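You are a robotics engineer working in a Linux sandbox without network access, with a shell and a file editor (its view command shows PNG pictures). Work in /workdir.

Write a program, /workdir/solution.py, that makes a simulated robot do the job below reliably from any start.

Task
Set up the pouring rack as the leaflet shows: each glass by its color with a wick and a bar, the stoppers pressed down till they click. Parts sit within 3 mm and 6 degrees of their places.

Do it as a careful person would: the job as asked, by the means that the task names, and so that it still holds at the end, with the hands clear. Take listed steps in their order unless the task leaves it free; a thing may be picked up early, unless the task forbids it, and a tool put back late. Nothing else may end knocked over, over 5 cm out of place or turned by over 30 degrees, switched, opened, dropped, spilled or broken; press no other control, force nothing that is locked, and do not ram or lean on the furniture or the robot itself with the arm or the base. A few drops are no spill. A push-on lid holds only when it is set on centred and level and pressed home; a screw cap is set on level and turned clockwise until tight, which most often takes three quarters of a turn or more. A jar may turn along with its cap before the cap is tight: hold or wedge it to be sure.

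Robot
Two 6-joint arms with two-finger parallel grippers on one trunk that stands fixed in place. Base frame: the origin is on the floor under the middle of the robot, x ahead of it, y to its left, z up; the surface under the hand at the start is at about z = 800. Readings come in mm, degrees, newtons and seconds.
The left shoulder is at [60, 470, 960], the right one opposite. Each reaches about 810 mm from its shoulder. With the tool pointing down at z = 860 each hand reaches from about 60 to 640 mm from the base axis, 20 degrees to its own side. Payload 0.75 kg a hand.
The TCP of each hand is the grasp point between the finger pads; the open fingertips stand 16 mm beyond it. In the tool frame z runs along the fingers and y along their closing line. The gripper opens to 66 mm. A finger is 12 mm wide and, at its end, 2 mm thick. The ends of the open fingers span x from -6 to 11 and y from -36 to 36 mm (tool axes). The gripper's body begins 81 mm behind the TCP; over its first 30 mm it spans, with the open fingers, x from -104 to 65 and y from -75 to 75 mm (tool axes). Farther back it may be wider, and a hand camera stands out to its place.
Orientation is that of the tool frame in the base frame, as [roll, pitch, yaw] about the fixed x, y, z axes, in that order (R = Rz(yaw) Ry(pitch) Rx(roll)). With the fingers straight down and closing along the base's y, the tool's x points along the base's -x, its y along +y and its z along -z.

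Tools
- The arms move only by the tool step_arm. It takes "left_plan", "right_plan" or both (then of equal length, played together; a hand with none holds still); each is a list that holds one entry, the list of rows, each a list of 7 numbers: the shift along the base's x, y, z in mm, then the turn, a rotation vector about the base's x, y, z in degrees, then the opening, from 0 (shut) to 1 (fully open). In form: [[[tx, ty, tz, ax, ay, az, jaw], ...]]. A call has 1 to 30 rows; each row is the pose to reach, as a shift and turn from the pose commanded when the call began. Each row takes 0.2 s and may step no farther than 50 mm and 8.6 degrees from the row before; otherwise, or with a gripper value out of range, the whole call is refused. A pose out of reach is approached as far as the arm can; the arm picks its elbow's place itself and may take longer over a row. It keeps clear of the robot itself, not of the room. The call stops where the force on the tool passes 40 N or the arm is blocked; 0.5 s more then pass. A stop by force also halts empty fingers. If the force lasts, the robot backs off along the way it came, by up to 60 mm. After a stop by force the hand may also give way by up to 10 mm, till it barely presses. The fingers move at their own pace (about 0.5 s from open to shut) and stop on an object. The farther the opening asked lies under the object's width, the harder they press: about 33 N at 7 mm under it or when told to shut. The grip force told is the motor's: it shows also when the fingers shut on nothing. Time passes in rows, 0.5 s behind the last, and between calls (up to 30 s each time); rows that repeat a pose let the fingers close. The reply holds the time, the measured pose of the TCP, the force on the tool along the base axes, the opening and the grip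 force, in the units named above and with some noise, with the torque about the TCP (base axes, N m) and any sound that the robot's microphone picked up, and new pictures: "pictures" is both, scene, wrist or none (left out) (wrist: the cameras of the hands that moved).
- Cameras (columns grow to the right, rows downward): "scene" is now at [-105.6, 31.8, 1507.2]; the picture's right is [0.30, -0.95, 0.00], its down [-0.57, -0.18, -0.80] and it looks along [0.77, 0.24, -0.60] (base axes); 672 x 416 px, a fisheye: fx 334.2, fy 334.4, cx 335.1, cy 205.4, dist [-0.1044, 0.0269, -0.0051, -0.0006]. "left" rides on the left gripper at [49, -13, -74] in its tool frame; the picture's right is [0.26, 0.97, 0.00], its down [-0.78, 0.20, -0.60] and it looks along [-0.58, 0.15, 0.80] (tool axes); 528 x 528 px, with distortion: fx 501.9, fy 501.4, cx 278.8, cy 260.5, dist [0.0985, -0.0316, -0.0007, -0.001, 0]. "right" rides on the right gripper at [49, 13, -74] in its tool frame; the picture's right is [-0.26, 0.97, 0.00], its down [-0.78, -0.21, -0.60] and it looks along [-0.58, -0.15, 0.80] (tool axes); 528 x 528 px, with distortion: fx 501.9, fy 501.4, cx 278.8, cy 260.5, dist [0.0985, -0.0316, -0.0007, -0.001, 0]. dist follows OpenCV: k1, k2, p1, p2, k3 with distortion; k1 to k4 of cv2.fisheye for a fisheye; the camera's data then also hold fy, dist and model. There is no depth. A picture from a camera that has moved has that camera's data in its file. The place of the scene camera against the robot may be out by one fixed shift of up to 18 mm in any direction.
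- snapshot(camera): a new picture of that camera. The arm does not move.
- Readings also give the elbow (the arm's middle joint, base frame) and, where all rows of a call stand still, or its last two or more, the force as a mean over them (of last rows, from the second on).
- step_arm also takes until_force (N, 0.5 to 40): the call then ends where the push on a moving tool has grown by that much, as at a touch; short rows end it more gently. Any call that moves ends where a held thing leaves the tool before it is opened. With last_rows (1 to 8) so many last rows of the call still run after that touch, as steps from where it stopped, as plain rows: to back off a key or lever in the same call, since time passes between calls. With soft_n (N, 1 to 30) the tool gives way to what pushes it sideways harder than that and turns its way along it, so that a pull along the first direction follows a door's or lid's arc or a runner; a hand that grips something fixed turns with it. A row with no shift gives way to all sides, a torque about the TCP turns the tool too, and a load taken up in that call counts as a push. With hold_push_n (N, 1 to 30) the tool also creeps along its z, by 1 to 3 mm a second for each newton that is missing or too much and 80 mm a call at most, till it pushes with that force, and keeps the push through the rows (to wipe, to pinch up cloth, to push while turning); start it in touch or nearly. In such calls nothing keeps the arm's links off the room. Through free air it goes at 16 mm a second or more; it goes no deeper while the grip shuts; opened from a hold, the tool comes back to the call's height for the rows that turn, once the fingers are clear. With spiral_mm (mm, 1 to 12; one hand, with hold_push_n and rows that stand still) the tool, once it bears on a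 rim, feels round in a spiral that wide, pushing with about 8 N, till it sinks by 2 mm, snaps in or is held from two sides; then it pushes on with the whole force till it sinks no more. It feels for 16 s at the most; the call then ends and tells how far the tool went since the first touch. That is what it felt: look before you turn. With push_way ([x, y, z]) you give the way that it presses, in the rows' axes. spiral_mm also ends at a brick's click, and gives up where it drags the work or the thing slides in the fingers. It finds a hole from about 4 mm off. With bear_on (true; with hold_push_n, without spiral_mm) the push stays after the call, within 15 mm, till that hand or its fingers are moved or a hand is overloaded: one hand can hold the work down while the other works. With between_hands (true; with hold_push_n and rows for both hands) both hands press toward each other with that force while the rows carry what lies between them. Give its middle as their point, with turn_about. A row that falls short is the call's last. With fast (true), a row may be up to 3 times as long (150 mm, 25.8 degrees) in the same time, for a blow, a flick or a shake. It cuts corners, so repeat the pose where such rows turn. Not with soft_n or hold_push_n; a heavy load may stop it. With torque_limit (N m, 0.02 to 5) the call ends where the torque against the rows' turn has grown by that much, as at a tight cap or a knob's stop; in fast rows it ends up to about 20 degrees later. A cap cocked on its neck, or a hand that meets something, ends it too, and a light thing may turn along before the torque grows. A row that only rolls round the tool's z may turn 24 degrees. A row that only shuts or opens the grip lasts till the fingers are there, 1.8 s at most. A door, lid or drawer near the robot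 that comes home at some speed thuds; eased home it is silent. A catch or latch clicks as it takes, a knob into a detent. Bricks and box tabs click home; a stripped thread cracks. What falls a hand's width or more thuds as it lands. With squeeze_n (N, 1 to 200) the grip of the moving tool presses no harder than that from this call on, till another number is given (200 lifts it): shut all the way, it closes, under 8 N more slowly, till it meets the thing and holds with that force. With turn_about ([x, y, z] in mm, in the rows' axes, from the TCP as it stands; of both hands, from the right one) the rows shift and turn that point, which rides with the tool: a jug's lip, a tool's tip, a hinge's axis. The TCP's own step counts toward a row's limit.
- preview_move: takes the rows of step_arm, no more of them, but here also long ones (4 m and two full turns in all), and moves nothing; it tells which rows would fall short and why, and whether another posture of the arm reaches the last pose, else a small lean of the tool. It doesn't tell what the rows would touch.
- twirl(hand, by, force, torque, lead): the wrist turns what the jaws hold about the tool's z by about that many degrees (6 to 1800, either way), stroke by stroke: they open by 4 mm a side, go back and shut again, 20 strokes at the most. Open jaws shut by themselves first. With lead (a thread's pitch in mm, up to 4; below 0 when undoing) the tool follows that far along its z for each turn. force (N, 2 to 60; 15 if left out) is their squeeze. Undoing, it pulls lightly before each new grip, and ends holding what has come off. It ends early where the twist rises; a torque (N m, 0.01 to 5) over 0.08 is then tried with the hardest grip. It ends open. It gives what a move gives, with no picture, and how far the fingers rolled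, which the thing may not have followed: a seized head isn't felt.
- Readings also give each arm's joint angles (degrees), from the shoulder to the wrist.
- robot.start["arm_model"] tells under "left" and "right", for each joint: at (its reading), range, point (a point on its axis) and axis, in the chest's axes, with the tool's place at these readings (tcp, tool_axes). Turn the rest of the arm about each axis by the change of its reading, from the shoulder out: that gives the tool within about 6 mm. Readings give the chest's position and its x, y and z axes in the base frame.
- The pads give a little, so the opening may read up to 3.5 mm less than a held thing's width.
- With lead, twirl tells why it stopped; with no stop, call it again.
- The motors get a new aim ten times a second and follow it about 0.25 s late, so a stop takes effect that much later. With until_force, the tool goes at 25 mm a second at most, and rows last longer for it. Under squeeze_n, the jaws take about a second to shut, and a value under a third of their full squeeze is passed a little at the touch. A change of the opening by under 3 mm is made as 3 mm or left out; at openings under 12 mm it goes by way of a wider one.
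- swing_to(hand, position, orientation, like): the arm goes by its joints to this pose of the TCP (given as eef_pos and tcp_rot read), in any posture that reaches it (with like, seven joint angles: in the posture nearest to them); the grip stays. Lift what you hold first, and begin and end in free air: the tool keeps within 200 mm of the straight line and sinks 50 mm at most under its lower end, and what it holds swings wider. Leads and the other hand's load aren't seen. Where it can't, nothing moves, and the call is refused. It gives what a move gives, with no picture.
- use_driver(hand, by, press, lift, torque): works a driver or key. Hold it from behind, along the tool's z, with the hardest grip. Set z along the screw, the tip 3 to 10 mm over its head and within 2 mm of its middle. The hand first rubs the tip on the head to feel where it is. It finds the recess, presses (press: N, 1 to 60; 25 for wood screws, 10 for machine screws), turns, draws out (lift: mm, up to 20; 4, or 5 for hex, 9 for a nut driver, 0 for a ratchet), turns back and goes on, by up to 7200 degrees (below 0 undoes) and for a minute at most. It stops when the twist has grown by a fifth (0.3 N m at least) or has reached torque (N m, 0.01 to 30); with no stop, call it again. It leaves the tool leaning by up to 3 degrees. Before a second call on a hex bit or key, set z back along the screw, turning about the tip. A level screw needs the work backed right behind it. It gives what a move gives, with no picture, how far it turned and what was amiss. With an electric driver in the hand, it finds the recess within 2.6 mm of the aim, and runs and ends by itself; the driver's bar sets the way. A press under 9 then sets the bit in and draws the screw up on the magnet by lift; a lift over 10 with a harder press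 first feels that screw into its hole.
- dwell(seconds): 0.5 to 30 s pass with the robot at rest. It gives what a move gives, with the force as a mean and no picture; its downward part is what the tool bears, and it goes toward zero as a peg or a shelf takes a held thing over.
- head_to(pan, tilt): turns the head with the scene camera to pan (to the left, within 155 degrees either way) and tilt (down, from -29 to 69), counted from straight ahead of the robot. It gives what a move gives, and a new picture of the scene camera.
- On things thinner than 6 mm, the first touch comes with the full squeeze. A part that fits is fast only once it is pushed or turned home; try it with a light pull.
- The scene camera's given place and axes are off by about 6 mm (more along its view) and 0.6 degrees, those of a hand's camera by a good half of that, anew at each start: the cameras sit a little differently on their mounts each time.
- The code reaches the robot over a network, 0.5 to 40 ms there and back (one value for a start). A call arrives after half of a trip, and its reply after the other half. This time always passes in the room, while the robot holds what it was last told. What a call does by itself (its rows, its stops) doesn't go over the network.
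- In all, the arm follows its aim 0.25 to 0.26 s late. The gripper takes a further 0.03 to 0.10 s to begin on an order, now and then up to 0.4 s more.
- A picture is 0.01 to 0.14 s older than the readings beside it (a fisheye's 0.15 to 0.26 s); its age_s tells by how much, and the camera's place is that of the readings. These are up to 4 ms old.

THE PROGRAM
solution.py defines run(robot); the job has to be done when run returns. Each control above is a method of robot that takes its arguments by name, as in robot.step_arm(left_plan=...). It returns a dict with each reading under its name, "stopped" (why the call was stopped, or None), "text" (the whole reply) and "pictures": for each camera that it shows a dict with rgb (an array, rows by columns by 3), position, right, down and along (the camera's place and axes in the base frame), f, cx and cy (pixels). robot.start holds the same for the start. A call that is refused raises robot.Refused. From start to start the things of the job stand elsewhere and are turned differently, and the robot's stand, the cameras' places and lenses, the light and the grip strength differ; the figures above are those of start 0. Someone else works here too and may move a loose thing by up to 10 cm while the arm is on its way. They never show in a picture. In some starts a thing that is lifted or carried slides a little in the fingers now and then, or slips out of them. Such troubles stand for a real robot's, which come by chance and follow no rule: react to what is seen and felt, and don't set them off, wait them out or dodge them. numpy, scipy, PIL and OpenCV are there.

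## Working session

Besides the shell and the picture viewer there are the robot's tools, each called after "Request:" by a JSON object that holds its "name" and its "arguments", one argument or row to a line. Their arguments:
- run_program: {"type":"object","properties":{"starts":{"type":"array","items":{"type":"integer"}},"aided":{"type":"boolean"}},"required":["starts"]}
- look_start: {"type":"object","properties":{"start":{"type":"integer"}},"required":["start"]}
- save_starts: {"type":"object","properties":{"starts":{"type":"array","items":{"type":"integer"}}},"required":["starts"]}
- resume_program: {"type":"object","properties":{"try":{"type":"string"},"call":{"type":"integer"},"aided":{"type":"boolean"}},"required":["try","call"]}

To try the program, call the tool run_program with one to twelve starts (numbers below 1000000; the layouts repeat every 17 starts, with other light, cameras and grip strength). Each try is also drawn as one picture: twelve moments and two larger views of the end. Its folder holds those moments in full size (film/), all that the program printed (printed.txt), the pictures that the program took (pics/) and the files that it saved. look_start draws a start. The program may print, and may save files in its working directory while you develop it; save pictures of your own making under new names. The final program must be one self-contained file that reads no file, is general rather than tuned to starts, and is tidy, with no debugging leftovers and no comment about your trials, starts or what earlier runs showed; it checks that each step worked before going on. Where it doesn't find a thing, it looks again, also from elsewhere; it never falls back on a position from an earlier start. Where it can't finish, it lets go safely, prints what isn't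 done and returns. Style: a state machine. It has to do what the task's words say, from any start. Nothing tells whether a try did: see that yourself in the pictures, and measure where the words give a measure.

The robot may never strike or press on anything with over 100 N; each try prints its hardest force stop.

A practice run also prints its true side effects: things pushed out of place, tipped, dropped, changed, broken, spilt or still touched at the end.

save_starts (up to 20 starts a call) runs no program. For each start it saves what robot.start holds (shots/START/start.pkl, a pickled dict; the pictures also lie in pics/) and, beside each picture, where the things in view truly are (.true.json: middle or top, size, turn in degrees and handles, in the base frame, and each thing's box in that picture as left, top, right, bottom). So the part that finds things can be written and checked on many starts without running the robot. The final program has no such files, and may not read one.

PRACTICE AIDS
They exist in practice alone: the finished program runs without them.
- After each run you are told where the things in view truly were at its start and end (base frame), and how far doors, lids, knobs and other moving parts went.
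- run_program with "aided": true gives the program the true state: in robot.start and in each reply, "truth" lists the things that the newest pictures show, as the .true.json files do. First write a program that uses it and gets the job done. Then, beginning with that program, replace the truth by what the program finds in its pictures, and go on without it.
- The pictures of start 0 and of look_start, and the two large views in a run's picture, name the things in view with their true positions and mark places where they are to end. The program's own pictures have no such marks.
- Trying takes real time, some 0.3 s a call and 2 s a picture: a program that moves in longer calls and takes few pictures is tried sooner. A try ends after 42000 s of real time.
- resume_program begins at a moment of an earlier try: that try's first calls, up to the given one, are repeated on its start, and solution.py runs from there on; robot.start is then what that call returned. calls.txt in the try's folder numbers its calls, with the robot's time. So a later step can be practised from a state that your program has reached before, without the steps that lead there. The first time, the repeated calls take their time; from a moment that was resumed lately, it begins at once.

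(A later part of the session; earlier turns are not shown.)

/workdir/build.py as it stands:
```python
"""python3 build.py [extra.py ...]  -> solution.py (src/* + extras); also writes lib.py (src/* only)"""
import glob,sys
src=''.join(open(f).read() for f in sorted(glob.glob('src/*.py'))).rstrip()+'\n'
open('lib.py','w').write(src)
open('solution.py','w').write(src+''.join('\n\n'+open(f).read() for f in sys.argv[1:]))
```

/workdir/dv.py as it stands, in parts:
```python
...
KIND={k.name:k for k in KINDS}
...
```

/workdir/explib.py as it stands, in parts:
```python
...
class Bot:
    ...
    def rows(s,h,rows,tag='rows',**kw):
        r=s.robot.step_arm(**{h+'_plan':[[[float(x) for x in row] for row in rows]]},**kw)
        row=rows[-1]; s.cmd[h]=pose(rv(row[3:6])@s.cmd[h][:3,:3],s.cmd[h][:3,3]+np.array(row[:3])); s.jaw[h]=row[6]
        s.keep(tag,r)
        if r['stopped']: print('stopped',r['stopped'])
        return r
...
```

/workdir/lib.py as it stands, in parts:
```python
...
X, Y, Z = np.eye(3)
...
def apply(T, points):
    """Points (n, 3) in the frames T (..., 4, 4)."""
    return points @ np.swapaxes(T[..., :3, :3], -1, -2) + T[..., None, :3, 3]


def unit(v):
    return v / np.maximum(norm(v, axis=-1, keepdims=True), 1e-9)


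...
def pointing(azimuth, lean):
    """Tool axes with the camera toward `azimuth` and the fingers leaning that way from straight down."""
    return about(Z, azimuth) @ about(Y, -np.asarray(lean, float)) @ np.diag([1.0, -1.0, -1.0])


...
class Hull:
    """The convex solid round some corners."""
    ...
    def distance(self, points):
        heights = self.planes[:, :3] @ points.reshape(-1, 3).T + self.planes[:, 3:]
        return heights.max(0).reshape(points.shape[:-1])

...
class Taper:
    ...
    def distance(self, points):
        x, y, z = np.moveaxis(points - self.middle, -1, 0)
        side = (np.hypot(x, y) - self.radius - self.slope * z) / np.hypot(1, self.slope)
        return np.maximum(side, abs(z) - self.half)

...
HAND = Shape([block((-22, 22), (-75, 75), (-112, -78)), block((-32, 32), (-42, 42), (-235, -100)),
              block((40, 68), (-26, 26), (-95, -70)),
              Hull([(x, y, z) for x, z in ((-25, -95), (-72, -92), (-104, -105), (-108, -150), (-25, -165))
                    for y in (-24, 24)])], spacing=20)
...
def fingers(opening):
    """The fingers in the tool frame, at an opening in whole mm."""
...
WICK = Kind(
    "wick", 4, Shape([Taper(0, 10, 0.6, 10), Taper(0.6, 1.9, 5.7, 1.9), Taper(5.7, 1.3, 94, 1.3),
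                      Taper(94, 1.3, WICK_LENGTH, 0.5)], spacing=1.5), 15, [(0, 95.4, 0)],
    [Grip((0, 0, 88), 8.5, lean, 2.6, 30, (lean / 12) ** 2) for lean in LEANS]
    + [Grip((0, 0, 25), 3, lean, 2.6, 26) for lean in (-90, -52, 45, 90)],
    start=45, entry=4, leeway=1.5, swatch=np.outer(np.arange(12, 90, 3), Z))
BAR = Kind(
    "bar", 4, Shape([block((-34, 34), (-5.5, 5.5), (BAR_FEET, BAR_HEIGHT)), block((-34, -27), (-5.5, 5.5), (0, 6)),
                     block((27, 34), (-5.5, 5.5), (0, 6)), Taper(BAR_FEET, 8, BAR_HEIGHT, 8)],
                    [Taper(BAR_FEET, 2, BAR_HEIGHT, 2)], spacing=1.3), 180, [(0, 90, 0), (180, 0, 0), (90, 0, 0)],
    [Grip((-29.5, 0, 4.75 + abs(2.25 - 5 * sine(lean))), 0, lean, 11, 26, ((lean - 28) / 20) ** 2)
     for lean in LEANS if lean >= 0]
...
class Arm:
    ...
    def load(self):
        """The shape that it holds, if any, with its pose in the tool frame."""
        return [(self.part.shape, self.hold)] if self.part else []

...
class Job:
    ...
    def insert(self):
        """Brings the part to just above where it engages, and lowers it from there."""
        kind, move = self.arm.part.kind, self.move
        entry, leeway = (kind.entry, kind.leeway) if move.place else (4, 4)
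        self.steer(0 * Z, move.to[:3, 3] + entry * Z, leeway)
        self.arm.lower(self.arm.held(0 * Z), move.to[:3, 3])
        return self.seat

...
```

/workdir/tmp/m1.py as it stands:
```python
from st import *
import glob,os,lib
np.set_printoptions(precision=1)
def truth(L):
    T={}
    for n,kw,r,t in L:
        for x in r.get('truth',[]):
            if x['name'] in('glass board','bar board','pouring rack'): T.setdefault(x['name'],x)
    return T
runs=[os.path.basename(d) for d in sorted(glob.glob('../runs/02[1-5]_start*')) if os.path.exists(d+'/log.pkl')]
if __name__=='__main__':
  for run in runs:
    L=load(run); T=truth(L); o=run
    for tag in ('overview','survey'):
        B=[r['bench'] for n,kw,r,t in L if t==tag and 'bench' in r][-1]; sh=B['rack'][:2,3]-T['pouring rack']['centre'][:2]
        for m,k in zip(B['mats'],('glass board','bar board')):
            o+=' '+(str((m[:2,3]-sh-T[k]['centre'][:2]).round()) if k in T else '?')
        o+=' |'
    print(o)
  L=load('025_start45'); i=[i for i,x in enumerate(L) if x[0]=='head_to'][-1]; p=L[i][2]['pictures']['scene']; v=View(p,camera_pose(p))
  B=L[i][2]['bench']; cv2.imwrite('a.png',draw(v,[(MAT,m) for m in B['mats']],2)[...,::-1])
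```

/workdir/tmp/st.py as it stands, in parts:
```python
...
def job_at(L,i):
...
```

```bash
cd /workdir/tmp; export OMP_NUM_THREADS=1 OPENBLAS_NUM_THREADS=1; sed -n '/^locate@875/,/^locate@899/p' ../runs/029_start55/trace.txt; python3 mv.py 029_start55 876 892; cat mv.py; ls ../runs/029_start55/film; python3 - <<'E'
from st import *
L=load('029_start55')
for i in range(878,892):
    r=L[i][2]
    if 'tool' in r: print(i,L[i][3],r['tool'][:3,3].round(),r['tool'][:3,2].round(2),r['tool'][:3,0].round(2),r.get('right_elbow'),r.get('right_joint angles'))
E
```

```text
locate@875 pink stopper right w16 lean -90 from [ 364. -228.  808.] tilt 88.0 to [ 445. -285.  816.]
     fit stopper 2 0.78/0.75 [0.2 -0.4 0.2 -1.9 -0.6 0.3]
pick@879
     fit stopper 1 0.80/0.80 [-0.1 0.3 -0.2 0.1 0.0 0.0]
   close_in off [0.1 -1.1 0.5] rot [0.2 -0.6 0.3] F 3.26 q [ 35.  19. 114.   4.  47. -72.]
   hold@889 [0.9 0.1 -1.7 -0.0 0.3 -0.0] w 12.0 
carry@889
insert@889
   close_in off [0.5 -1.2 0.2] rot [0.3 -0.3 -0.4] F 1.64 q [ 21.  24. 103.   4.  53.  72.]
   hold@896 [1.0 0.1 -1.7 -0.0 0.1 0.1] w 12.0 
   lower off [0.3 -1.3 0.3] dF 1.1
seat@897
release@897
choose@899
locate@899 pink stopper right w16 lean 42 from [ 450. -289.  816.] tilt 90.0 to stopper of the pink seat
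876 loca 20 cmd [ -70.2 -159.8  -74.4  -14.2   -3.3    4.5] got [ -65.6 -156.7  -53.3] dq [ -4.5 -18.8  38.5 -12.4 -13.4  -6.5] F [ 0.3 -0.2  1.4] 1.5 z 875.7  
878 loca 6 cmd [ 69.3 -23.2 -26.1   0.6  -1.2  -0. ] got [ 61.  -23.7 -30.6] dq [-8.7  9.3 -6.7  0.2 -1.9 -8.9] F [-4.9 -1.7 -0.3] 0.4 z 845.0  
880 pick 3 cmd [0. 0. 0. 0. 0. 0.] got [0.9 0.2 0.4] dq [ 0.   0.  -0.1  0.   0.  -0.2] F [-4.4 -2.7 -0.4] 0.6 z 845.4  
881 pick 4 cmd [-20.4  22.5  22.   -1.6  -1.2   0.2] got [-18.2  18.2  14.1] dq [ 4.9 -2.2  0.  -2.6  2.4  6.7] F [ 0.4 -0.1 -2.6] -3.0 z 859.5  
883 pick 6 cmd [ -1.4   0.1 -36.4  -0.7   0.7   0.3] got [  6.    4.5 -25.7] dq [ 0.2  3.6  0.5 -0.4 -5.   0.1] F [ 1.3 -0.2  2.8] 4.6 z 833.8  
884 pick 4 cmd [-5.9 -1.2 -7.1  0.   0.   0. ] got [-7.1 -2.2 -7.7] dq [ 0.3  0.   1.9  0.1 -1.9  0. ] F [ 1.2 -0.4  1.3] 1.7 z 826.1  
885 pick 3 cmd [ 0.2  0.6 -2.5  0.   0.   0. ] got [ 0.1  0.3 -0.9] dq [ 0.   0.2  0.   0.  -0.2  0. ] F [2.1 0.  1.9] 2.0 z 825.2  
886 pick 3 cmd [-0.3  0.3 -3.8  0.   0.   0. ] got [-0.4  1.5 -4.3] dq [ 0.2  0.6  0.1  0.  -0.7  0. ] F [ 2.2 -0.6  4.2] 3.3 z 820.9  
887 pick 3 cmd [0. 0. 0. 0. 0. 0.] got [-0.7  0.2 -1.1] dq [ 0.   0.   0.3  0.1 -0.4  0. ] F [0.5 1.4 2. ] 1.7 z 819.8  
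888 pick 6 cmd [ 3.2  4.  44.2  1.1 -0.9  0.4] got [-2.8 -1.2 33.8] dq [ 0.1 -4.3 -1.5  0.2  6.4  0. ] F [ 0.  -0.5 -2. ] -3.2 z 853.6  
890 inse 20 cmd [ 55.2 -34.7  -0.6  -1.4   6.  -93.5] got [ 54.  -28.6   6.3] dq [-7.5  3.9 -7.7 -0.8  3.8 85.9] F [-4.2 -2.4  0.2] 0 z 859.9  
891 inse 16 cmd [ 34.4 -28.8   3.5  -0.7   3.4 -62.8] got [ 35.  -28.3   2.8] dq [-5.7  3.  -5.6  0.   2.8 57.3] F [-5.5 -1.4  0.9] 0.1 z 862.7  
892 inse 5 cmd [  0.2  -3.5 -22.6   0.5   0.2  -0.8] got [  5.9  -2.8 -17.8] dq [-0.9  2.2  0.5  0.6 -3.1  0. ] F [1.1 0.3 1.6] 1.7 z 844.9  

import sys; sys.path.insert(0,'/workdir'); sys.path.insert(0,'/workdir/tmp')
from dv import *
def show(L,a,b):
    prev={}
    for i,(n,kw,r,t) in enumerate(L[:b+1]):
        if n!='step_arm': continue
        s=r['side']; j=np.array(r[s+'_joint angles'])[[0,1,3,4,5,6]]*([-1,1,1,-1,1,-1] if s=='left' else 1); rows=np.array(kw[s+'_plan'][0])
        if i>=a: print(i,t[:4],len(rows),'cmd',rows[-1,:6].round(1),'got',(r['tool']-prev[s][0])[:3,3].round(1),'dq',(j-prev[s][1]).round(1),'F',np.round(r[s+'_wrist_force'],1),np.round(r.get(s+'_mean force',[0,0,0])[2],1),'z %.1f'%r['tool'][2,3],r.get('heard') or '',r['stopped'] or '')
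        prev[s]=r['tool'],j
if __name__=='__main__':
    np.set_printoptions(precision=1)
    L=load(sys.argv[1])
    for a,b in zip(sys.argv[2::2],sys.argv[3::2]): show(L,int(a),int(b)); print()
00_0s.png
01_38s.png
02_102s.png
03_150s.png
04_260s.png
05_366s.png
06_562s.png
07_773s.png
08_959s.png
09_1125s.png
10_1386s.png
11_1612s.png
878 locate [ 383. -251.  845.] [-0.02  0.03 -1.  ] [ 0.36 -0.93 -0.04] [184.1, -400.0, 1230.8] [29.3, 16.5, 0.0, 112.0, 6.9, 52.1, -78.3]
879 locate [ 383. -251.  845.] [-0.02  0.03 -1.  ] [ 0.36 -0.93 -0.04] None None
880 pick [ 384. -251.  845.] [-0.02  0.03 -1.  ] [ 0.36 -0.93 -0.04] [184.1, -400.0, 1230.8] [29.3, 16.5, 0.0, 111.9, 6.9, 52.1, -78.5]
881 pick [ 366. -233.  860.] [-0.01 -0.   -1.  ] [ 0.36 -0.93 -0.  ] [169.0, -396.2, 1236.1] [34.2, 14.3, 0.0, 111.9, 4.3, 54.5, -71.8]
882 pick [ 366. -233.  860.] [-0.01 -0.   -1.  ] [ 0.36 -0.93 -0.  ] None None
883 pick [ 372. -228.  834.] [ 0.01  0.01 -1.  ] [ 0.36 -0.93 -0.  ] [183.0, -386.1, 1226.9] [34.4, 17.9, 0.0, 112.4, 3.9, 49.5, -71.7]
884 pick [ 364. -230.  826.] [ 0.01  0.01 -1.  ] [ 0.37 -0.93 -0.  ] [181.9, -385.1, 1227.0] [34.7, 17.9, 0.0, 114.3, 4.0, 47.6, -71.7]
885 pick [ 365. -230.  825.] [ 0.01  0.01 -1.  ] [ 0.37 -0.93 -0.  ] [183.1, -385.0, 1227.1] [34.7, 18.1, 0.0, 114.3, 4.0, 47.4, -71.7]
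886 pick [ 364. -229.  821.] [ 0.01  0.01 -1.  ] [ 0.37 -0.93 -0.  ] [185.1, -383.0, 1225.2] [34.9, 18.7, 0.0, 114.4, 4.0, 46.7, -71.7]
887 pick [ 363. -229.  820.] [ 0.01  0.01 -1.  ] [ 0.37 -0.93 -0.  ] [185.1, -383.0, 1225.2] [34.9, 18.7, 0.0, 114.7, 4.1, 46.3, -71.7]
888 pick [ 361. -230.  854.] [ 0.  0. -1.] [ 0.37 -0.93 -0.  ] [167.9, -394.1, 1236.0] [35.0, 14.4, 0.0, 113.2, 4.3, 52.7, -71.7]
889 pick [ 361. -230.  854.] [ 0.  0. -1.] [ 0.37 -0.93 -0.  ] None None
890 insert [ 415. -258.  860.] [ 0.01 -0.01 -1.  ] [-0.95 -0.32 -0.01] [194.0, -400.1, 1225.9] [27.5, 18.3, 0.0, 105.5, 3.5, 56.5, 14.2]
891 insert [ 450. -287.  863.] [ 0.   -0.01 -1.  ] [-0.72  0.7  -0.01] [213.0, -408.8, 1218.0] [21.8, 21.3, 0.0, 99.9, 3.5, 59.3, 71.5]
```

```bash
cd /workdir/tmp; export OMP_NUM_THREADS=1 OPENBLAS_NUM_THREADS=1; python3 - <<'E'
from st import *
L=load('029_start55')
J=job_at(L,879); print(J.bench.rack[:3,3])
ws=[p for p in J.bench.parts if p.kind is WICK]
for i in range(876,892):
    r=L[i][2]
    if 'tool' in r and L[i][0]=='step_arm':
        tips=np.array([apply(inv(r['tool'])@p.pose,99*Z[None])[0] for p in ws]); k=HAND.distance(tips).argmin()
        print(i,L[i][3],tips[k].round(),HAND.distance(tips)[k].round(1))
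E
```

```text
[ 433.19 -114.79  800.  ]
876 locate [-39. -83. -45.] 32.8
878 locate [-84. -35. -74.] 20.9
880 pick [-84. -34. -74.] 21.3
881 pick [-58. -44. -63.] 30.0
883 pick [-56. -39. -88.] 14.9
884 pick [-55. -46. -95.] 22.4
885 pick [-55. -46. -96.] 22.2
886 pick [ -53.  -46. -101.] 21.3
887 pick [ -53.  -47. -102.] 20.9
888 pick [-53. -49. -68.] 25.0
890 insert [ -4.  99. -63.] 23.9
891 insert [ 63. 110. -59.] 40.6
```

```bash
cd /workdir/tmp; export OMP_NUM_THREADS=1 OPENBLAS_NUM_THREADS=1; cat > hh.py <<'E'
"""hh.py RUNS: how deep parts came into candidate hulls of the hand"""
from st import *
rail,stem,cam,bulge=HAND.solids
A=Hull(np.vstack([rail.corners,bulge.corners])); B=Hull(np.vstack([rail.corners,cam.corners]))
for run in sys.argv[1:]:
    L=load(run); B0=None; rows=[]
    for i,(n,kw,r,t) in enumerate(L):
        if n=='step_arm' and B0 and 'tool' in r and B0['parts']:
            pts=[(k,apply(inv(r['tool'])@T,np.vstack([KIND[k].shape.skin,99*Z[None]*(k=='wick')]))) for k,T,s in B0['parts'] if norm((T-r['tool'])[:3,3])<260]
            for nm,H in (('A',A),('B',B)):
                for k,p in pts:
                    d=H.distance(p)
                    if d.min()<3: rows.append((nm,i,t,k,d.min().round(1),p[d.argmin()].round()))
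        if 'bench' in r: B0=r['bench']
    last={}
    out=[]
    for x in rows:
        if out and out[-1][0]==x[0] and x[1]-out[-1][1]<14 and out[-1][3]==x[3]:
            if x[4]<out[-1][4]: out[-1]=x
        else: out.append(x)
    for x in out: print(run,*x)
E
python3 hh.py $(ls ../runs | grep "^02[4589]_")
```

```text
025_start50 A 527 pick marker -3.6 [-37.  47. -86.]
029_start55 A 886 pick wick -9.1 [-53. -45. -97.]
029_start55 A 887 pick stopper 2.0 [-47. -45. -83.]
029_start55 A 887 pick wick -9.1 [-52. -46. -97.]
029_start57 A 165 pick wick -12.4 [ -45.   47. -107.]
029_start58 A 851 pick wick -7.1 [-60. -43. -97.]
```

```bash
cd /workdir/tmp; export OMP_NUM_THREADS=1 OPENBLAS_NUM_THREADS=1; cat t1.py; python3 t1.py 029_start57 wick 150 200;  python3 t1.py 029_start58 wick 835 870; python3 t1.py 025_start50 marker 515 545; grep -B1 -A3 "^pick@1[56]" ../runs/029_start57/trace.txt | head;  grep -B2 -A3 "^pick@84" ../runs/029_start58/trace.txt | head
```

```text
"""t1.py RUN name a b: truth changes of things"""
from st import *
L=load(sys.argv[1]); prev=[]
for i,(n,kw,r,t) in enumerate(L):
    if 'truth' in r and int(sys.argv[3])<=i<=int(sys.argv[4]):
        for x in r['truth']:
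            if sys.argv[2] in x['name']:
                c=np.array(x['centre'])
                if not any(norm(c-p)<2.5 for p in prev): print(i,t,x['name'],c,'tilt',x.get('tilt'),'yaw',x.get('yaw'))
                prev.append(c)
150 release votive wick [354. 335. 857.] tilt 0 yaw -88.0
150 release wick bar [ 487. -213.  814.] tilt 0 yaw -10.0
150 release votive wick [357. 257. 857.] tilt 0 yaw -88.0
150 release wick bar [ 509. -312.  811.] tilt 6 yaw -167.0
150 release votive wick [360. 179. 857.] tilt 0 yaw -88.0
150 release wick bar [ 472. -356.  814.] tilt 0 yaw -1.0
150 release votive wick [364. 102. 857.] tilt 0 yaw -88.0
150 release wick bar [ 423. -431.  814.] tilt 0 yaw -118.0
150 release wick stopper [ 376. -413.  815.] tilt 0 yaw 37.0
150 release wick stopper [ 331. -506.  815.] tilt 0 yaw 55.0
835 verify votive wick [ 483. -179.  872.] tilt 0 yaw 99.0
835 verify wick bar [388. -80. 882.] tilt 0 yaw 89.0
835 verify votive wick [388. -80. 871.] tilt 0 yaw 154.0
835 verify wick bar [ 386. -177.  882.] tilt 0 yaw -91.0
835 verify votive wick [ 386. -177.  871.] tilt 0 yaw 145.0
835 verify wick bar [484. -82. 882.] tilt 0 yaw -91.0
835 verify wick bar [ 483. -180.  882.] tilt 0 yaw 89.0
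835 verify wick stopper [ 357. -248.  807.] tilt 90 yaw -169.0
835 verify wick stopper [ 386. -177.  896.] tilt 0 yaw 112.0
854 pick wick stopper [ 355. -248.  840.] tilt 90 yaw -169.0
856 insert wick stopper [ 417. -324.  848.] tilt 91 yaw 92.0
857 insert wick stopper [ 442. -367.  851.] tilt 91 yaw 46.0
858 insert wick stopper [ 445. -370.  832.] tilt 90 yaw 44.0
859 insert wick stopper [ 443. -370.  825.] tilt 90 yaw 44.0
860 insert wick stopper [ 441. -369.  823.] tilt 90 yaw 44.0
861 insert wick stopper [ 441. -369.  820.] tilt 90 yaw 44.0
863 insert wick stopper [ 441. -368.  816.] tilt 90 yaw 44.0
870 locate wick stopper [388. -80. 896.] tilt 0 yaw 176.0
515 search scent marker [ 336. -370.  857.] tilt 0 yaw 13.0
     fit glass 2 0.82/0.76 [-0.0 -0.5 0.4 -0.9 -0.1 -0.0]
pick@158
     fit glass 1 0.98/0.98 [0.1 -0.1 -0.4 0.2 0.1 0.0]
   close_in off [0.2 -0.1 0.6] rot [-0.3 0.0 -0.3] F 2.17 q [-14.  16. 123. -76.  31. -70.]
   hold@167 [1.0 0.1 0.0 0.1 -0.6 0.2] w 48.5 
locate@839 teal stopper right w16 lean -90 from [ 366. -239.  808.] tilt 86.0 to [ 445. -355.  816.]
     fit stopper 2 0.73/0.72 [-0.8 -0.6 -0.8 -3.9 -0.8 -0.1]
pick@845
     fit stopper 1 0.74/0.74 [0.1 0.3 -0.5 0.2 0.0 -0.3]
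   close_in off [-0.3 0.3 -0.3] rot [0.1 -0.5 0.0] F 1.65 q [ 38.  20. 113.  -4.  49. -68.]
   hold@855 [-0.5 0.0 -0.3 0.0 -0.3 0.0] w 12.1 
```

```bash
cd /workdir/tmp; export OMP_NUM_THREADS=1 OPENBLAS_NUM_THREADS=1; python3 - <<'E'
from st import *
L=load('029_start55')
for i in range(870,892):
    r=L[i][2]
    print(i,L[i][0],L[i][3],[(x['name'][-4:],x['centre'],x['tilt']) for x in r.get('truth',[]) if norm(np.array(x['centre'][:2])-[381,-177])<15 and 'glass' not in x['name']])
E
cat m2.py | head -40; cat v.py
```

```text
870 step_arm release [('wick', [382.0, -178.0, 871.0], 0), (' bar', [383.0, -178.0, 882.0], 0)]
871 step_arm verify [('wick', [382.0, -178.0, 871.0], 0), (' bar', [383.0, -178.0, 882.0], 0)]
872 step_arm verify [('wick', [382.0, -178.0, 871.0], 0), (' bar', [383.0, -178.0, 882.0], 0)]
873 snapshot verify [('wick', [382.0, -178.0, 871.0], 0), (' bar', [383.0, -178.0, 882.0], 0)]
874 step_arm verify [('wick', [382.0, -178.0, 871.0], 0), (' bar', [383.0, -178.0, 882.0], 0)]
875 snapshot verify [('wick', [382.0, -178.0, 871.0], 0), (' bar', [383.0, -178.0, 882.0], 0)]
876 step_arm locate [('wick', [382.0, -178.0, 871.0], 0), (' bar', [383.0, -178.0, 882.0], 0)]
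877 snapshot locate [('wick', [382.0, -178.0, 871.0], 0), (' bar', [383.0, -178.0, 882.0], 0)]
878 step_arm locate [('wick', [382.0, -178.0, 871.0], 0), (' bar', [383.0, -178.0, 882.0], 0)]
879 snapshot locate [('wick', [382.0, -178.0, 871.0], 0), (' bar', [383.0, -178.0, 882.0], 0)]
880 step_arm pick [('wick', [382.0, -178.0, 871.0], 0), (' bar', [383.0, -178.0, 882.0], 0)]
881 step_arm pick [('wick', [382.0, -178.0, 871.0], 0), (' bar', [383.0, -178.0, 882.0], 0)]
882 snapshot pick [('wick', [382.0, -178.0, 871.0], 0), (' bar', [383.0, -178.0, 882.0], 0)]
883 step_arm pick [('wick', [374.0, -176.0, 872.0], 8), (' bar', [373.0, -176.0, 882.0], 0)]
884 step_arm pick [('wick', [373.0, -176.0, 873.0], 8), (' bar', [372.0, -176.0, 882.0], 1)]
885 step_arm pick [('wick', [373.0, -176.0, 873.0], 8), (' bar', [372.0, -176.0, 882.0], 1)]
886 step_arm pick [('wick', [376.0, -176.0, 872.0], 5), (' bar', [375.0, -175.0, 882.0], 0)]
887 step_arm pick [('wick', [376.0, -176.0, 872.0], 5), (' bar', [375.0, -175.0, 882.0], 0)]
888 step_arm pick [('wick', [377.0, -174.0, 874.0], 6), (' bar', [376.0, -174.0, 884.0], 6)]
889 snapshot pick [('wick', [377.0, -174.0, 874.0], 6), (' bar', [376.0, -174.0, 884.0], 6)]
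890 step_arm insert [('wick', [377.0, -174.0, 873.0], 6), (' bar', [376.0, -174.0, 884.0], 6)]
891 step_arm insert [('wick', [377.0, -174.0, 873.0], 6), (' bar', [376.0, -174.0, 884.0], 6)]
from m1 import *
def rough(view,centre):
    ground = np.moveaxis(np.mgrid[-280:281:5, -340:341:5, 0:1], 0, -1)[:, :, 0] + [*centre, TABLE]
    red, green, _ = np.moveaxis(view.shade(view.project(ground)), -1, 0)
    share = cv2.blur(np.clip(green - red, -0.1, 0.1), (64, 41))[20:-20, 32:-32]
    return ground[20:-20, 32:-32][np.unravel_index(share.argmax(), share.shape)]
for run in runs:
    L=load(run); T=truth(L); o=run
    i=[i for i,x in enumerate(L) if x[0]=='head_to'][-1]; p=L[i][2]['pictures']['scene']; v=View(p,camera_pose(p))
    rack = find_rack(v, (400, -40), 240, range(0, 360, 4)); v.pose[2, 3] += TABLE - rack.pose[2, 3]; sh=rack.pose[:2,3]-T['pouring rack']['centre'][:2]
    for side,k in ((1,'glass board'),(-1,'bar board')):
        c=rough(v,rack.pose[:2,3]+[0,side*300]); tr=sh+T[k]['centre'][:2]
        s,g=scan(v,MAT,[TABLE],c,70,range(-20,21,2),step=3)[0]; f=Fit(MAT,g,doubt([4,4,.1,.1,.1,2]),[v])
        o+=f' rough{(c[:2]-tr).round()} wide{(f.pose[:2,3]-tr).round()} {s:.2f} {f.matched:.2f} |'
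    print(o)
"""v.py RUN a b [cols] [size]: the looks between calls a..b with the held part and fits drawn"""
import sys; sys.path.insert(0,'/workdir')
from dv import *
L=load(sys.argv[1]); idx=[]
for tok in sys.argv[2].split(','):
    a,*b=tok.split('-'); idx+=range(int(a),int(b[0] if b else a)+1)
cols=int(sys.argv[3]) if len(sys.argv)>3 else 4; size=int(sys.argv[4]) if len(sys.argv)>4 else 380
ims=[]
for i in idx:
    n,kw,r,t=L[i]
    if 'cam' not in r: continue
    v=view_of(r); items=[]
    if r.get('held'): v.riders=v.riders[:1]; items.append((KIND[r['held']].shape,r['tool']@r['hold']))
    for name,T,m in r.get('fits',[])[-3:]:
        if name=='rack': items.append((RACK,T))
        if name in KIND and name!=r.get('held'): items.append((KIND[name].shape,T))
    if len(sys.argv)>5 and sys.argv[5]=='rack' and all(s is not RACK for s,_ in items): items.append((RACK,[T for x in L[:i+1] for nm,T,m in x[2].get('fits',[]) if nm=='rack'][-1])); v=view_of(r); v.riders=v.riders[:1]
    if len(sys.argv)>5 and sys.argv[5]=='raw': items=[]
    im=cv2.resize(draw(v,items),(size,size),interpolation=cv2.INTER_AREA); cv2.putText(im,f'{i} {t} w{r["width"]}',(4,14),0,.45,(255,255,0),1,cv2.LINE_AA); ims.append(im)
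sheet(ims,'/workdir/tmp/a.png',cols=cols)
```

```bash
cd /workdir; export OMP_NUM_THREADS=1 OPENBLAS_NUM_THREADS=1; sed -n '880,886p' runs/029_start55/calls.txt | cut -c1-150; cat > tmp/look55.py <<'E'
def run(robot):
    robot.head_to(pan=-25,tilt=55)
    for pos,az,lean in (((470,-20,960),60,50),((500,-30,930),70,65),((330,-30,930),110,65)):
        R=pointing(az,lean)
        aim=np.array([380,-195,915.]); cam=np.array([49,-13,-74.]); d=unit(R@np.array([-0.58,0.15,0.8]))
        for az2,lean2 in ((az+180,lean),):
            R=pointing(az2,lean2); d=unit(R@np.array([-0.58,0.15,0.8])); p=aim-d*260-R@cam
            print(p,d)
            try:
                robot.swing_to(hand='left',position=p.tolist(),orientation=Rotation.from_matrix(R).as_euler('xyz',degrees=True).tolist())
                robot.snapshot(camera='left')
            except Exception as e: print(e)
E
python3 - <<'E'
import sys; sys.path.insert(0,'/workdir')
from lib import *
for az in (240,250,290,270):
  for lean in (50,70,90):
    R=pointing(az,lean); d=unit(R@np.array([-0.58,0.15,0.8])); print(az,lean,R[:,2].round(2),d.round(2),(np.array([380,-195,915.])-d*260-R@np.array([49,-13,-74.])).round())
E
```

```text
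880 1420.6 s step_arm
881 1421.9 s step_arm
882 1422.0 s snapshot
883 1423.8 s step_arm
884 1425.1 s step_arm
885 1426.2 s step_arm
886 1427.4 s step_arm
240 50 [-0.38 -0.66 -0.64] [-0.25 -0.13 -0.96] [ 421. -176. 1079.]
240 70 [-0.47 -0.81 -0.34] [-0.41 -0.4  -0.82] [ 448. -129. 1057.]
240 90 [-0.5  -0.87 -0.  ] [-0.53 -0.62 -0.58] [ 470.  -92. 1017.]
250 50 [-0.26 -0.72 -0.64] [-0.22 -0.17 -0.96] [ 417. -169. 1079.]
250 70 [-0.32 -0.88 -0.34] [-0.33 -0.47 -0.82] [ 436. -118. 1057.]
250 90 [-0.34 -0.94 -0.  ] [-0.41 -0.7  -0.58] [ 450.  -78. 1017.]
290 50 [ 0.26 -0.72 -0.64] [-0.06 -0.28 -0.96] [ 392. -151. 1079.]
290 70 [ 0.32 -0.88 -0.34] [ 0.05 -0.57 -0.82] [ 373. -100. 1057.]
290 90 [ 0.34 -0.94 -0.  ] [ 0.13 -0.8  -0.58] [ 359.  -60. 1017.]
270 50 [-0.   -0.77 -0.64] [-0.15 -0.24 -0.96] [ 406. -158. 1079.]
270 70 [-0.   -0.94 -0.34] [-0.15 -0.55 -0.82] [ 406. -104. 1057.]
270 90 [-0. -1. -0.] [-0.15 -0.8  -0.58] [ 406.  -61. 1017.]
```

```bash
cd /workdir; export OMP_NUM_THREADS=1 OPENBLAS_NUM_THREADS=1; cat > tmp/look55.py <<'E'
def run(robot):
    robot.head_to(pan=-25,tilt=55)
    for az,lean in ((120,-40),(150,-35),(170,-40),(100,-30)):
        R=pointing(az,lean); aim=np.array([380,-195,915.]); cam=np.array([49,-13,-74.]); d=unit(R@np.array([-0.58,0.15,0.8])); p=aim-d*260-R@cam+[0,0,20]
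        print(p.round(),d.round(2))
        try:
            robot.swing_to(hand='left',position=p.tolist(),orientation=Rotation.from_matrix(R).as_euler('xyz',degrees=True).tolist())
            robot.snapshot(camera='left')
        except Exception as e: print(e)
E
cp solution.py tmp/solution_029.py; python3 build.py tmp/look55.py; tail -3 solution.py
```

```text
            robot.swing_to(hand='left',position=p.tolist(),orientation=Rotation.from_matrix(R).as_euler('xyz',degrees=True).tolist())
            robot.snapshot(camera='left')
        except Exception as e: print(e)
```

Request:
{"name": "resume_program", "arguments": {
  "try": "029_start55",
  "call": 884,
  "aided": true
}}

```text
start 55: the program ran to its end; ended at 1432 s after 8 calls; force stops 0; side effects: pour bar1 is still touched; picture: runs/030_start55/film.png
truly, at the start (base frame, mm): pouring rack middle [430.0, -130.0, 814.0], turned -90.0 degrees; pink votive glass middle [491.0, 39.0, 841.0], turned -77.0 degrees; votive wick middle [357.0, 277.0, 857.0], turned -87.0 degrees; wick bar middle [474.0, -272.0, 811.0], turned -52.0 degrees; teal votive glass middle [502.0, 310.0, 841.0], turned 89.0 degrees; votive wick middle [361.0, 199.0, 857.0], turned -87.0 degrees; wick bar middle [475.0, -355.0, 814.0], turned 0.0 degrees; yellow votive glass middle [459.0, 126.0, 841.0], turned -87.0 degrees; votive wick middle [364.0, 121.0, 857.0], turned -87.0 degrees; wick bar middle [511.0, -424.0, 814.0], turned 137.0 degrees; purple votive glass middle [451.0, 220.0, 841.0], turned -106.0 degrees; votive wick middle [368.0, 43.0, 857.0], turned -87.0 degrees; wick bar middle [475.0, -475.0, 814.0], turned 0.0 degrees; scent marker middle [389.0, -431.0, 857.0], turned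 -38.0 degrees; wick stopper middle [337.0, -482.0, 815.0], turned 115.0 degrees; glass board middle [412.0, 162.0, 804.0], turned -87.0 degrees
truly, at the end (base frame, mm): pouring rack middle [430.0, -130.0, 814.0], turned -90.0 degrees; pink votive glass middle [477.0, -81.0, 849.0], turned -107.0 degrees; votive wick middle [382.0, -81.0, 871.0], turned 120.0 degrees; wick bar middle [477.0, -81.0, 882.0], turned -90.0 degrees; teal votive glass middle [478.0, -179.0, 849.0], turned -150.0 degrees; votive wick middle [375.0, -176.0, 873.0], turned -37.0 degrees; wick bar middle [374.0, -176.0, 882.0], turned 90.0 degrees; yellow votive glass middle [383.0, -81.0, 849.0], turned -102.0 degrees; wick bar middle [478.0, -179.0, 882.0], turned 90.0 degrees; purple votive glass middle [381.0, -177.0, 849.0], turned -94.0 degrees; wick bar middle [382.0, -80.0, 882.0], turned -90.0 degrees; scent marker middle [389.0, -431.0, 857.0], turned -38.0 degrees; wick stopper middle [360.0, -244.0, 807.0], turned -159.0 degrees; wick stopper middle [373.0, -175.0, 897.0], turned 105.0 degrees; wick stopper middle [382.0, -81.0, 896.0], turned -97.0 degrees; bar board middle [430.0, -420.0, 810.0], turned -90.0 degrees
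[275. -66. 972.] [ 0.61 -0.76 -0.24]
[ 228. -137.  986.] [ 0.88 -0.34 -0.32]
[ 214. -192.  972.] [ 0.97 -0.02 -0.24]
it found no way there; nothing moved
[ 327.  -47. 1000.] [ 0.3  -0.86 -0.4 ]
```

```bash
cd /workdir/runs/030_start55; ls pics | tail; python3 - <<'E'
import cv2,glob,numpy as np
f=sorted(glob.glob('pics/*.png')); print(f)
ims=[cv2.imread(x) for x in f if 'left' in x][-3:]
cv2.imwrite('/workdir/tmp/a.png',np.hstack(ims))
E
```

```text
944_scene.json
944_scene.png
946_left.json
946_left.png
948_left.json
948_left.png
951_left.json
951_left.png
['pics/944_scene.png', 'pics/946_left.png', 'pics/948_left.png', 'pics/951_left.png']
```

View /workdir/tmp/a.png

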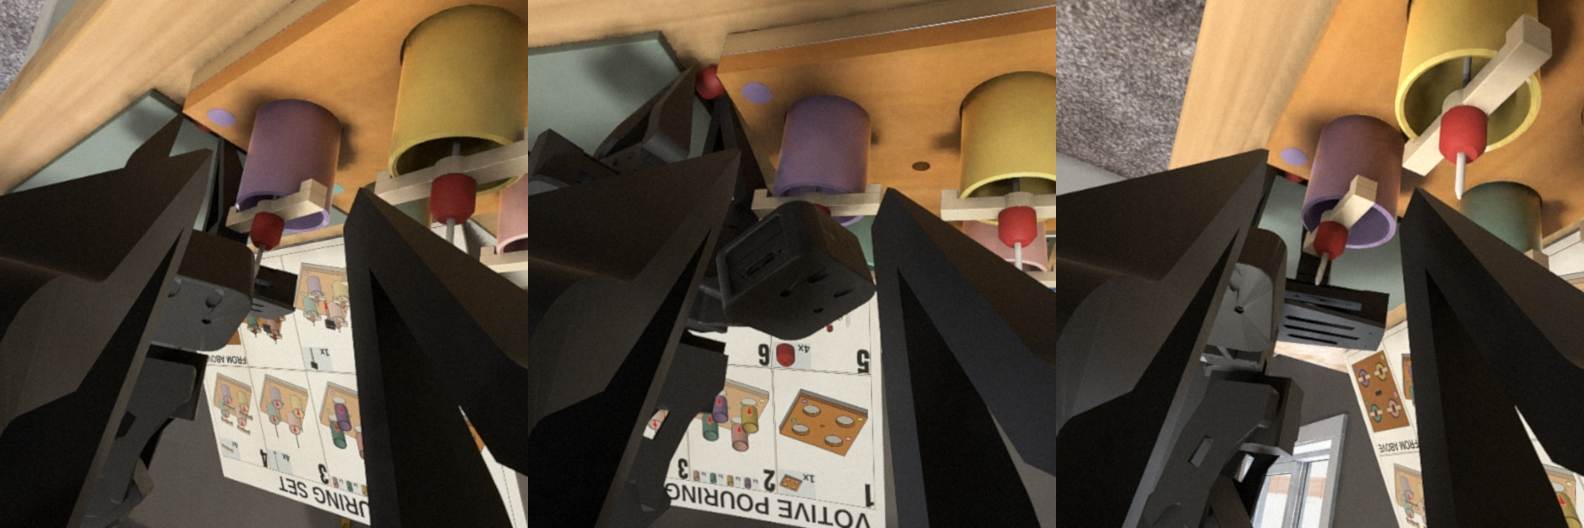

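```bash
cd /workdir/tmp; export OMP_NUM_THREADS=1 OPENBLAS_NUM_THREADS=1; python3 - <<'E'
from st import *
L=load('029_start55')
J=job_at(L,879)
bs=[p for p in J.bench.parts if p.kind is BAR]
for i in range(878,889):
    r=L[i][2]
    if 'tool' in r and L[i][0]=='step_arm':
        F=fingers(round(r['right_grip_width']))
        pts=np.vstack([apply(inv(r['tool'])@p.pose,p.shape.skin) for p in bs]); d=F.distance(pts)
        print(i,L[i][3],r['right_grip_width'],pts[d.argmin()].round(),d.min().round(1), HAND.distance(pts).min().round(1))
E
cat > hf.py <<'E'
"""hf.py RUNS: how near the hand came to other parts than the one being handled"""
from st import *
for run in sys.argv[1:]:
    L=load(run); B0=None; rows=[]
    for i,(n,kw,r,t) in enumerate(L):
        if n=='step_arm' and B0 and 'tool' in r and B0['parts']:
            F=fingers(round(r[r['side']+'_grip_width']))
            for (k,T,s),placed in zip(B0['parts'],B0['placed']):
                if norm((T-r['tool'])[:3,3])<260:
                    p=apply(inv(r['tool'])@T,np.vstack([KIND[k].shape.skin,99*Z[None]*(k=='wick')]))
                    p=p[p[:,2]<-25]
                    if len(p):
                        d=np.minimum(F.distance(p),HAND.distance(p))
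                        if d.min()<7: rows.append((i,t,k,placed,d.min().round(1),p[d.argmin()].round()))
        if 'bench' in r: B0=r['bench']
    out=[]
    for x in rows:
        if out and x[0]-out[-1][0]<20 and out[-1][2]==x[2]:
            if x[4]<out[-1][4]: out[-1]=x
        else: out.append(x)
    for x in out: print(run,*x)
E
python3 hf.py $(ls ../runs | grep "^02[4589]_")
```

```text
878 locate 66.0 [-49. -27. -40.] 34.2 35.9
880 pick 24.3 [-49. -26. -39.] 34.3 36.4
881 pick 24.3 [-24. -37. -27.] 12.7 49.3
883 pick 24.3 [-22. -30. -52.] 5.4 24.2
884 pick 24.3 [-21. -38. -60.] 3.6 16.6
885 pick 24.3 [-21. -38. -61.] 3.2 15.7
886 pick 24.3 [-19. -38. -65.] 1.0 11.4
887 pick 12.0 [-20. -36. -68.] 1.2 10.3
888 pick 12.0 [-22. -33. -34.] 9.4 43.8
025_start39 1056 seat wick True 6.4 [-21. -49. -42.]
025_start46 181 release glass True 5.5 [-18. -57. -36.]
029_start55 886 pick bar True 1.0 [-19. -38. -65.]
029_start61 598 seat wick True 3.2 [-20.   2. -57.]
029_start61 1046 pick wick True 6.3 [-19.  36. -36.]
```

```bash
cd /workdir/tmp; export OMP_NUM_THREADS=1 OPENBLAS_NUM_THREADS=1; grep -v "^     fit" ../runs/029_start54/trace.txt | sed -n '/^choose@81/,/^search@897/p' | cut -c1-170;  sed -n '/^locate@81/,+8p' ../runs/029_start54/trace.txt; python3 t1.py 029_start54 stopper 0 1600 | grep -v "thread\|slide\|carry"; python3 v.py 029_start54 812-850 5 310
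```

```text
choose@813
   cpu 10
locate@813 pink stopper right w16 lean -90 from [ 306. -436.  810.] tilt 115.0 to [ 395. -265.  816.]
choose@819
search@819
   cpu 17
choose@831
locate@831 pink stopper right w16 lean 42 from [ 306. -435.  812.] tilt 96.0 to stopper of the pink seat
   cpu 9
choose@835
search@835
   cpu 18
choose@848
locate@848 pink stopper right w16 lean 42 from [ 306. -435.  811.] tilt 95.0 to stopper of the pink seat
   cpu 12
choose@854
search@854
   cpu 13
choose@867
locate@867 pink stopper right w16 lean 52 from [ 306. -435.  811.] tilt 98.0 to stopper of the pink seat
choose@873
   cpu 10
locate@873 pink stopper right w16 lean -90 from [ 307. -436.  810.] tilt 90.0 to [ 395. -265.  816.]
choose@877
search@877
   cpu 16
choose@891
locate@891 pink stopper right w16 lean 52 from [ 307. -435.  812.] tilt 99.0 to stopper of the pink seat
choose@897
search@897
locate@813 pink stopper right w16 lean -90 from [ 306. -436.  810.] tilt 115.0 to [ 395. -265.  816.]
     fit stopper 2 0.48/0.42 [0.6 -0.3 -0.1 1.9 -1.2 -2.8]
     fit stopper 2 0.50/0.46 [0.8 -0.2 0.2 4.2 -3.1 -3.1]
     fit stopper 2 0.40/0.40 [1.9 -0.1 1.7 1.4 1.6 -0.0]
     fit stopper 2 0.44/0.40 [3.3 1.0 0.3 0.0 1.6 0.7]
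     fit stopper 2 0.40/0.32 [2.9 2.7 -0.7 -0.8 0.9 9.9]
     fit stopper 2 0.38/0.36 [0.5 4.2 -4.4 -3.9 0.0 24.6]
     fit stopper 2 0.41/0.36 [-0.1 2.5 -1.0 -2.1 -2.0 7.9]
     fit stopper 2 0.39/0.36 [-0.7 1.3 -0.8 0.0 -3.6 -9.6]
0  wick stopper [ 322. -116.  815.] tilt 0 yaw -90.0
0  wick stopper [ 289. -200.  815.] tilt 0 yaw 86.0
89 survey wick stopper [ 307. -323.  815.] tilt 0 yaw 125.0
91 survey wick stopper [ 310. -440.  810.] tilt 34 yaw -103.0
672 pick wick stopper [ 306. -323.  850.] tilt 0 yaw 119.0
722 pick wick stopper [ 287. -203.  848.] tilt 2 yaw 68.0
774 pick wick stopper [ 323. -117.  851.] tilt 1 yaw -80.0
```

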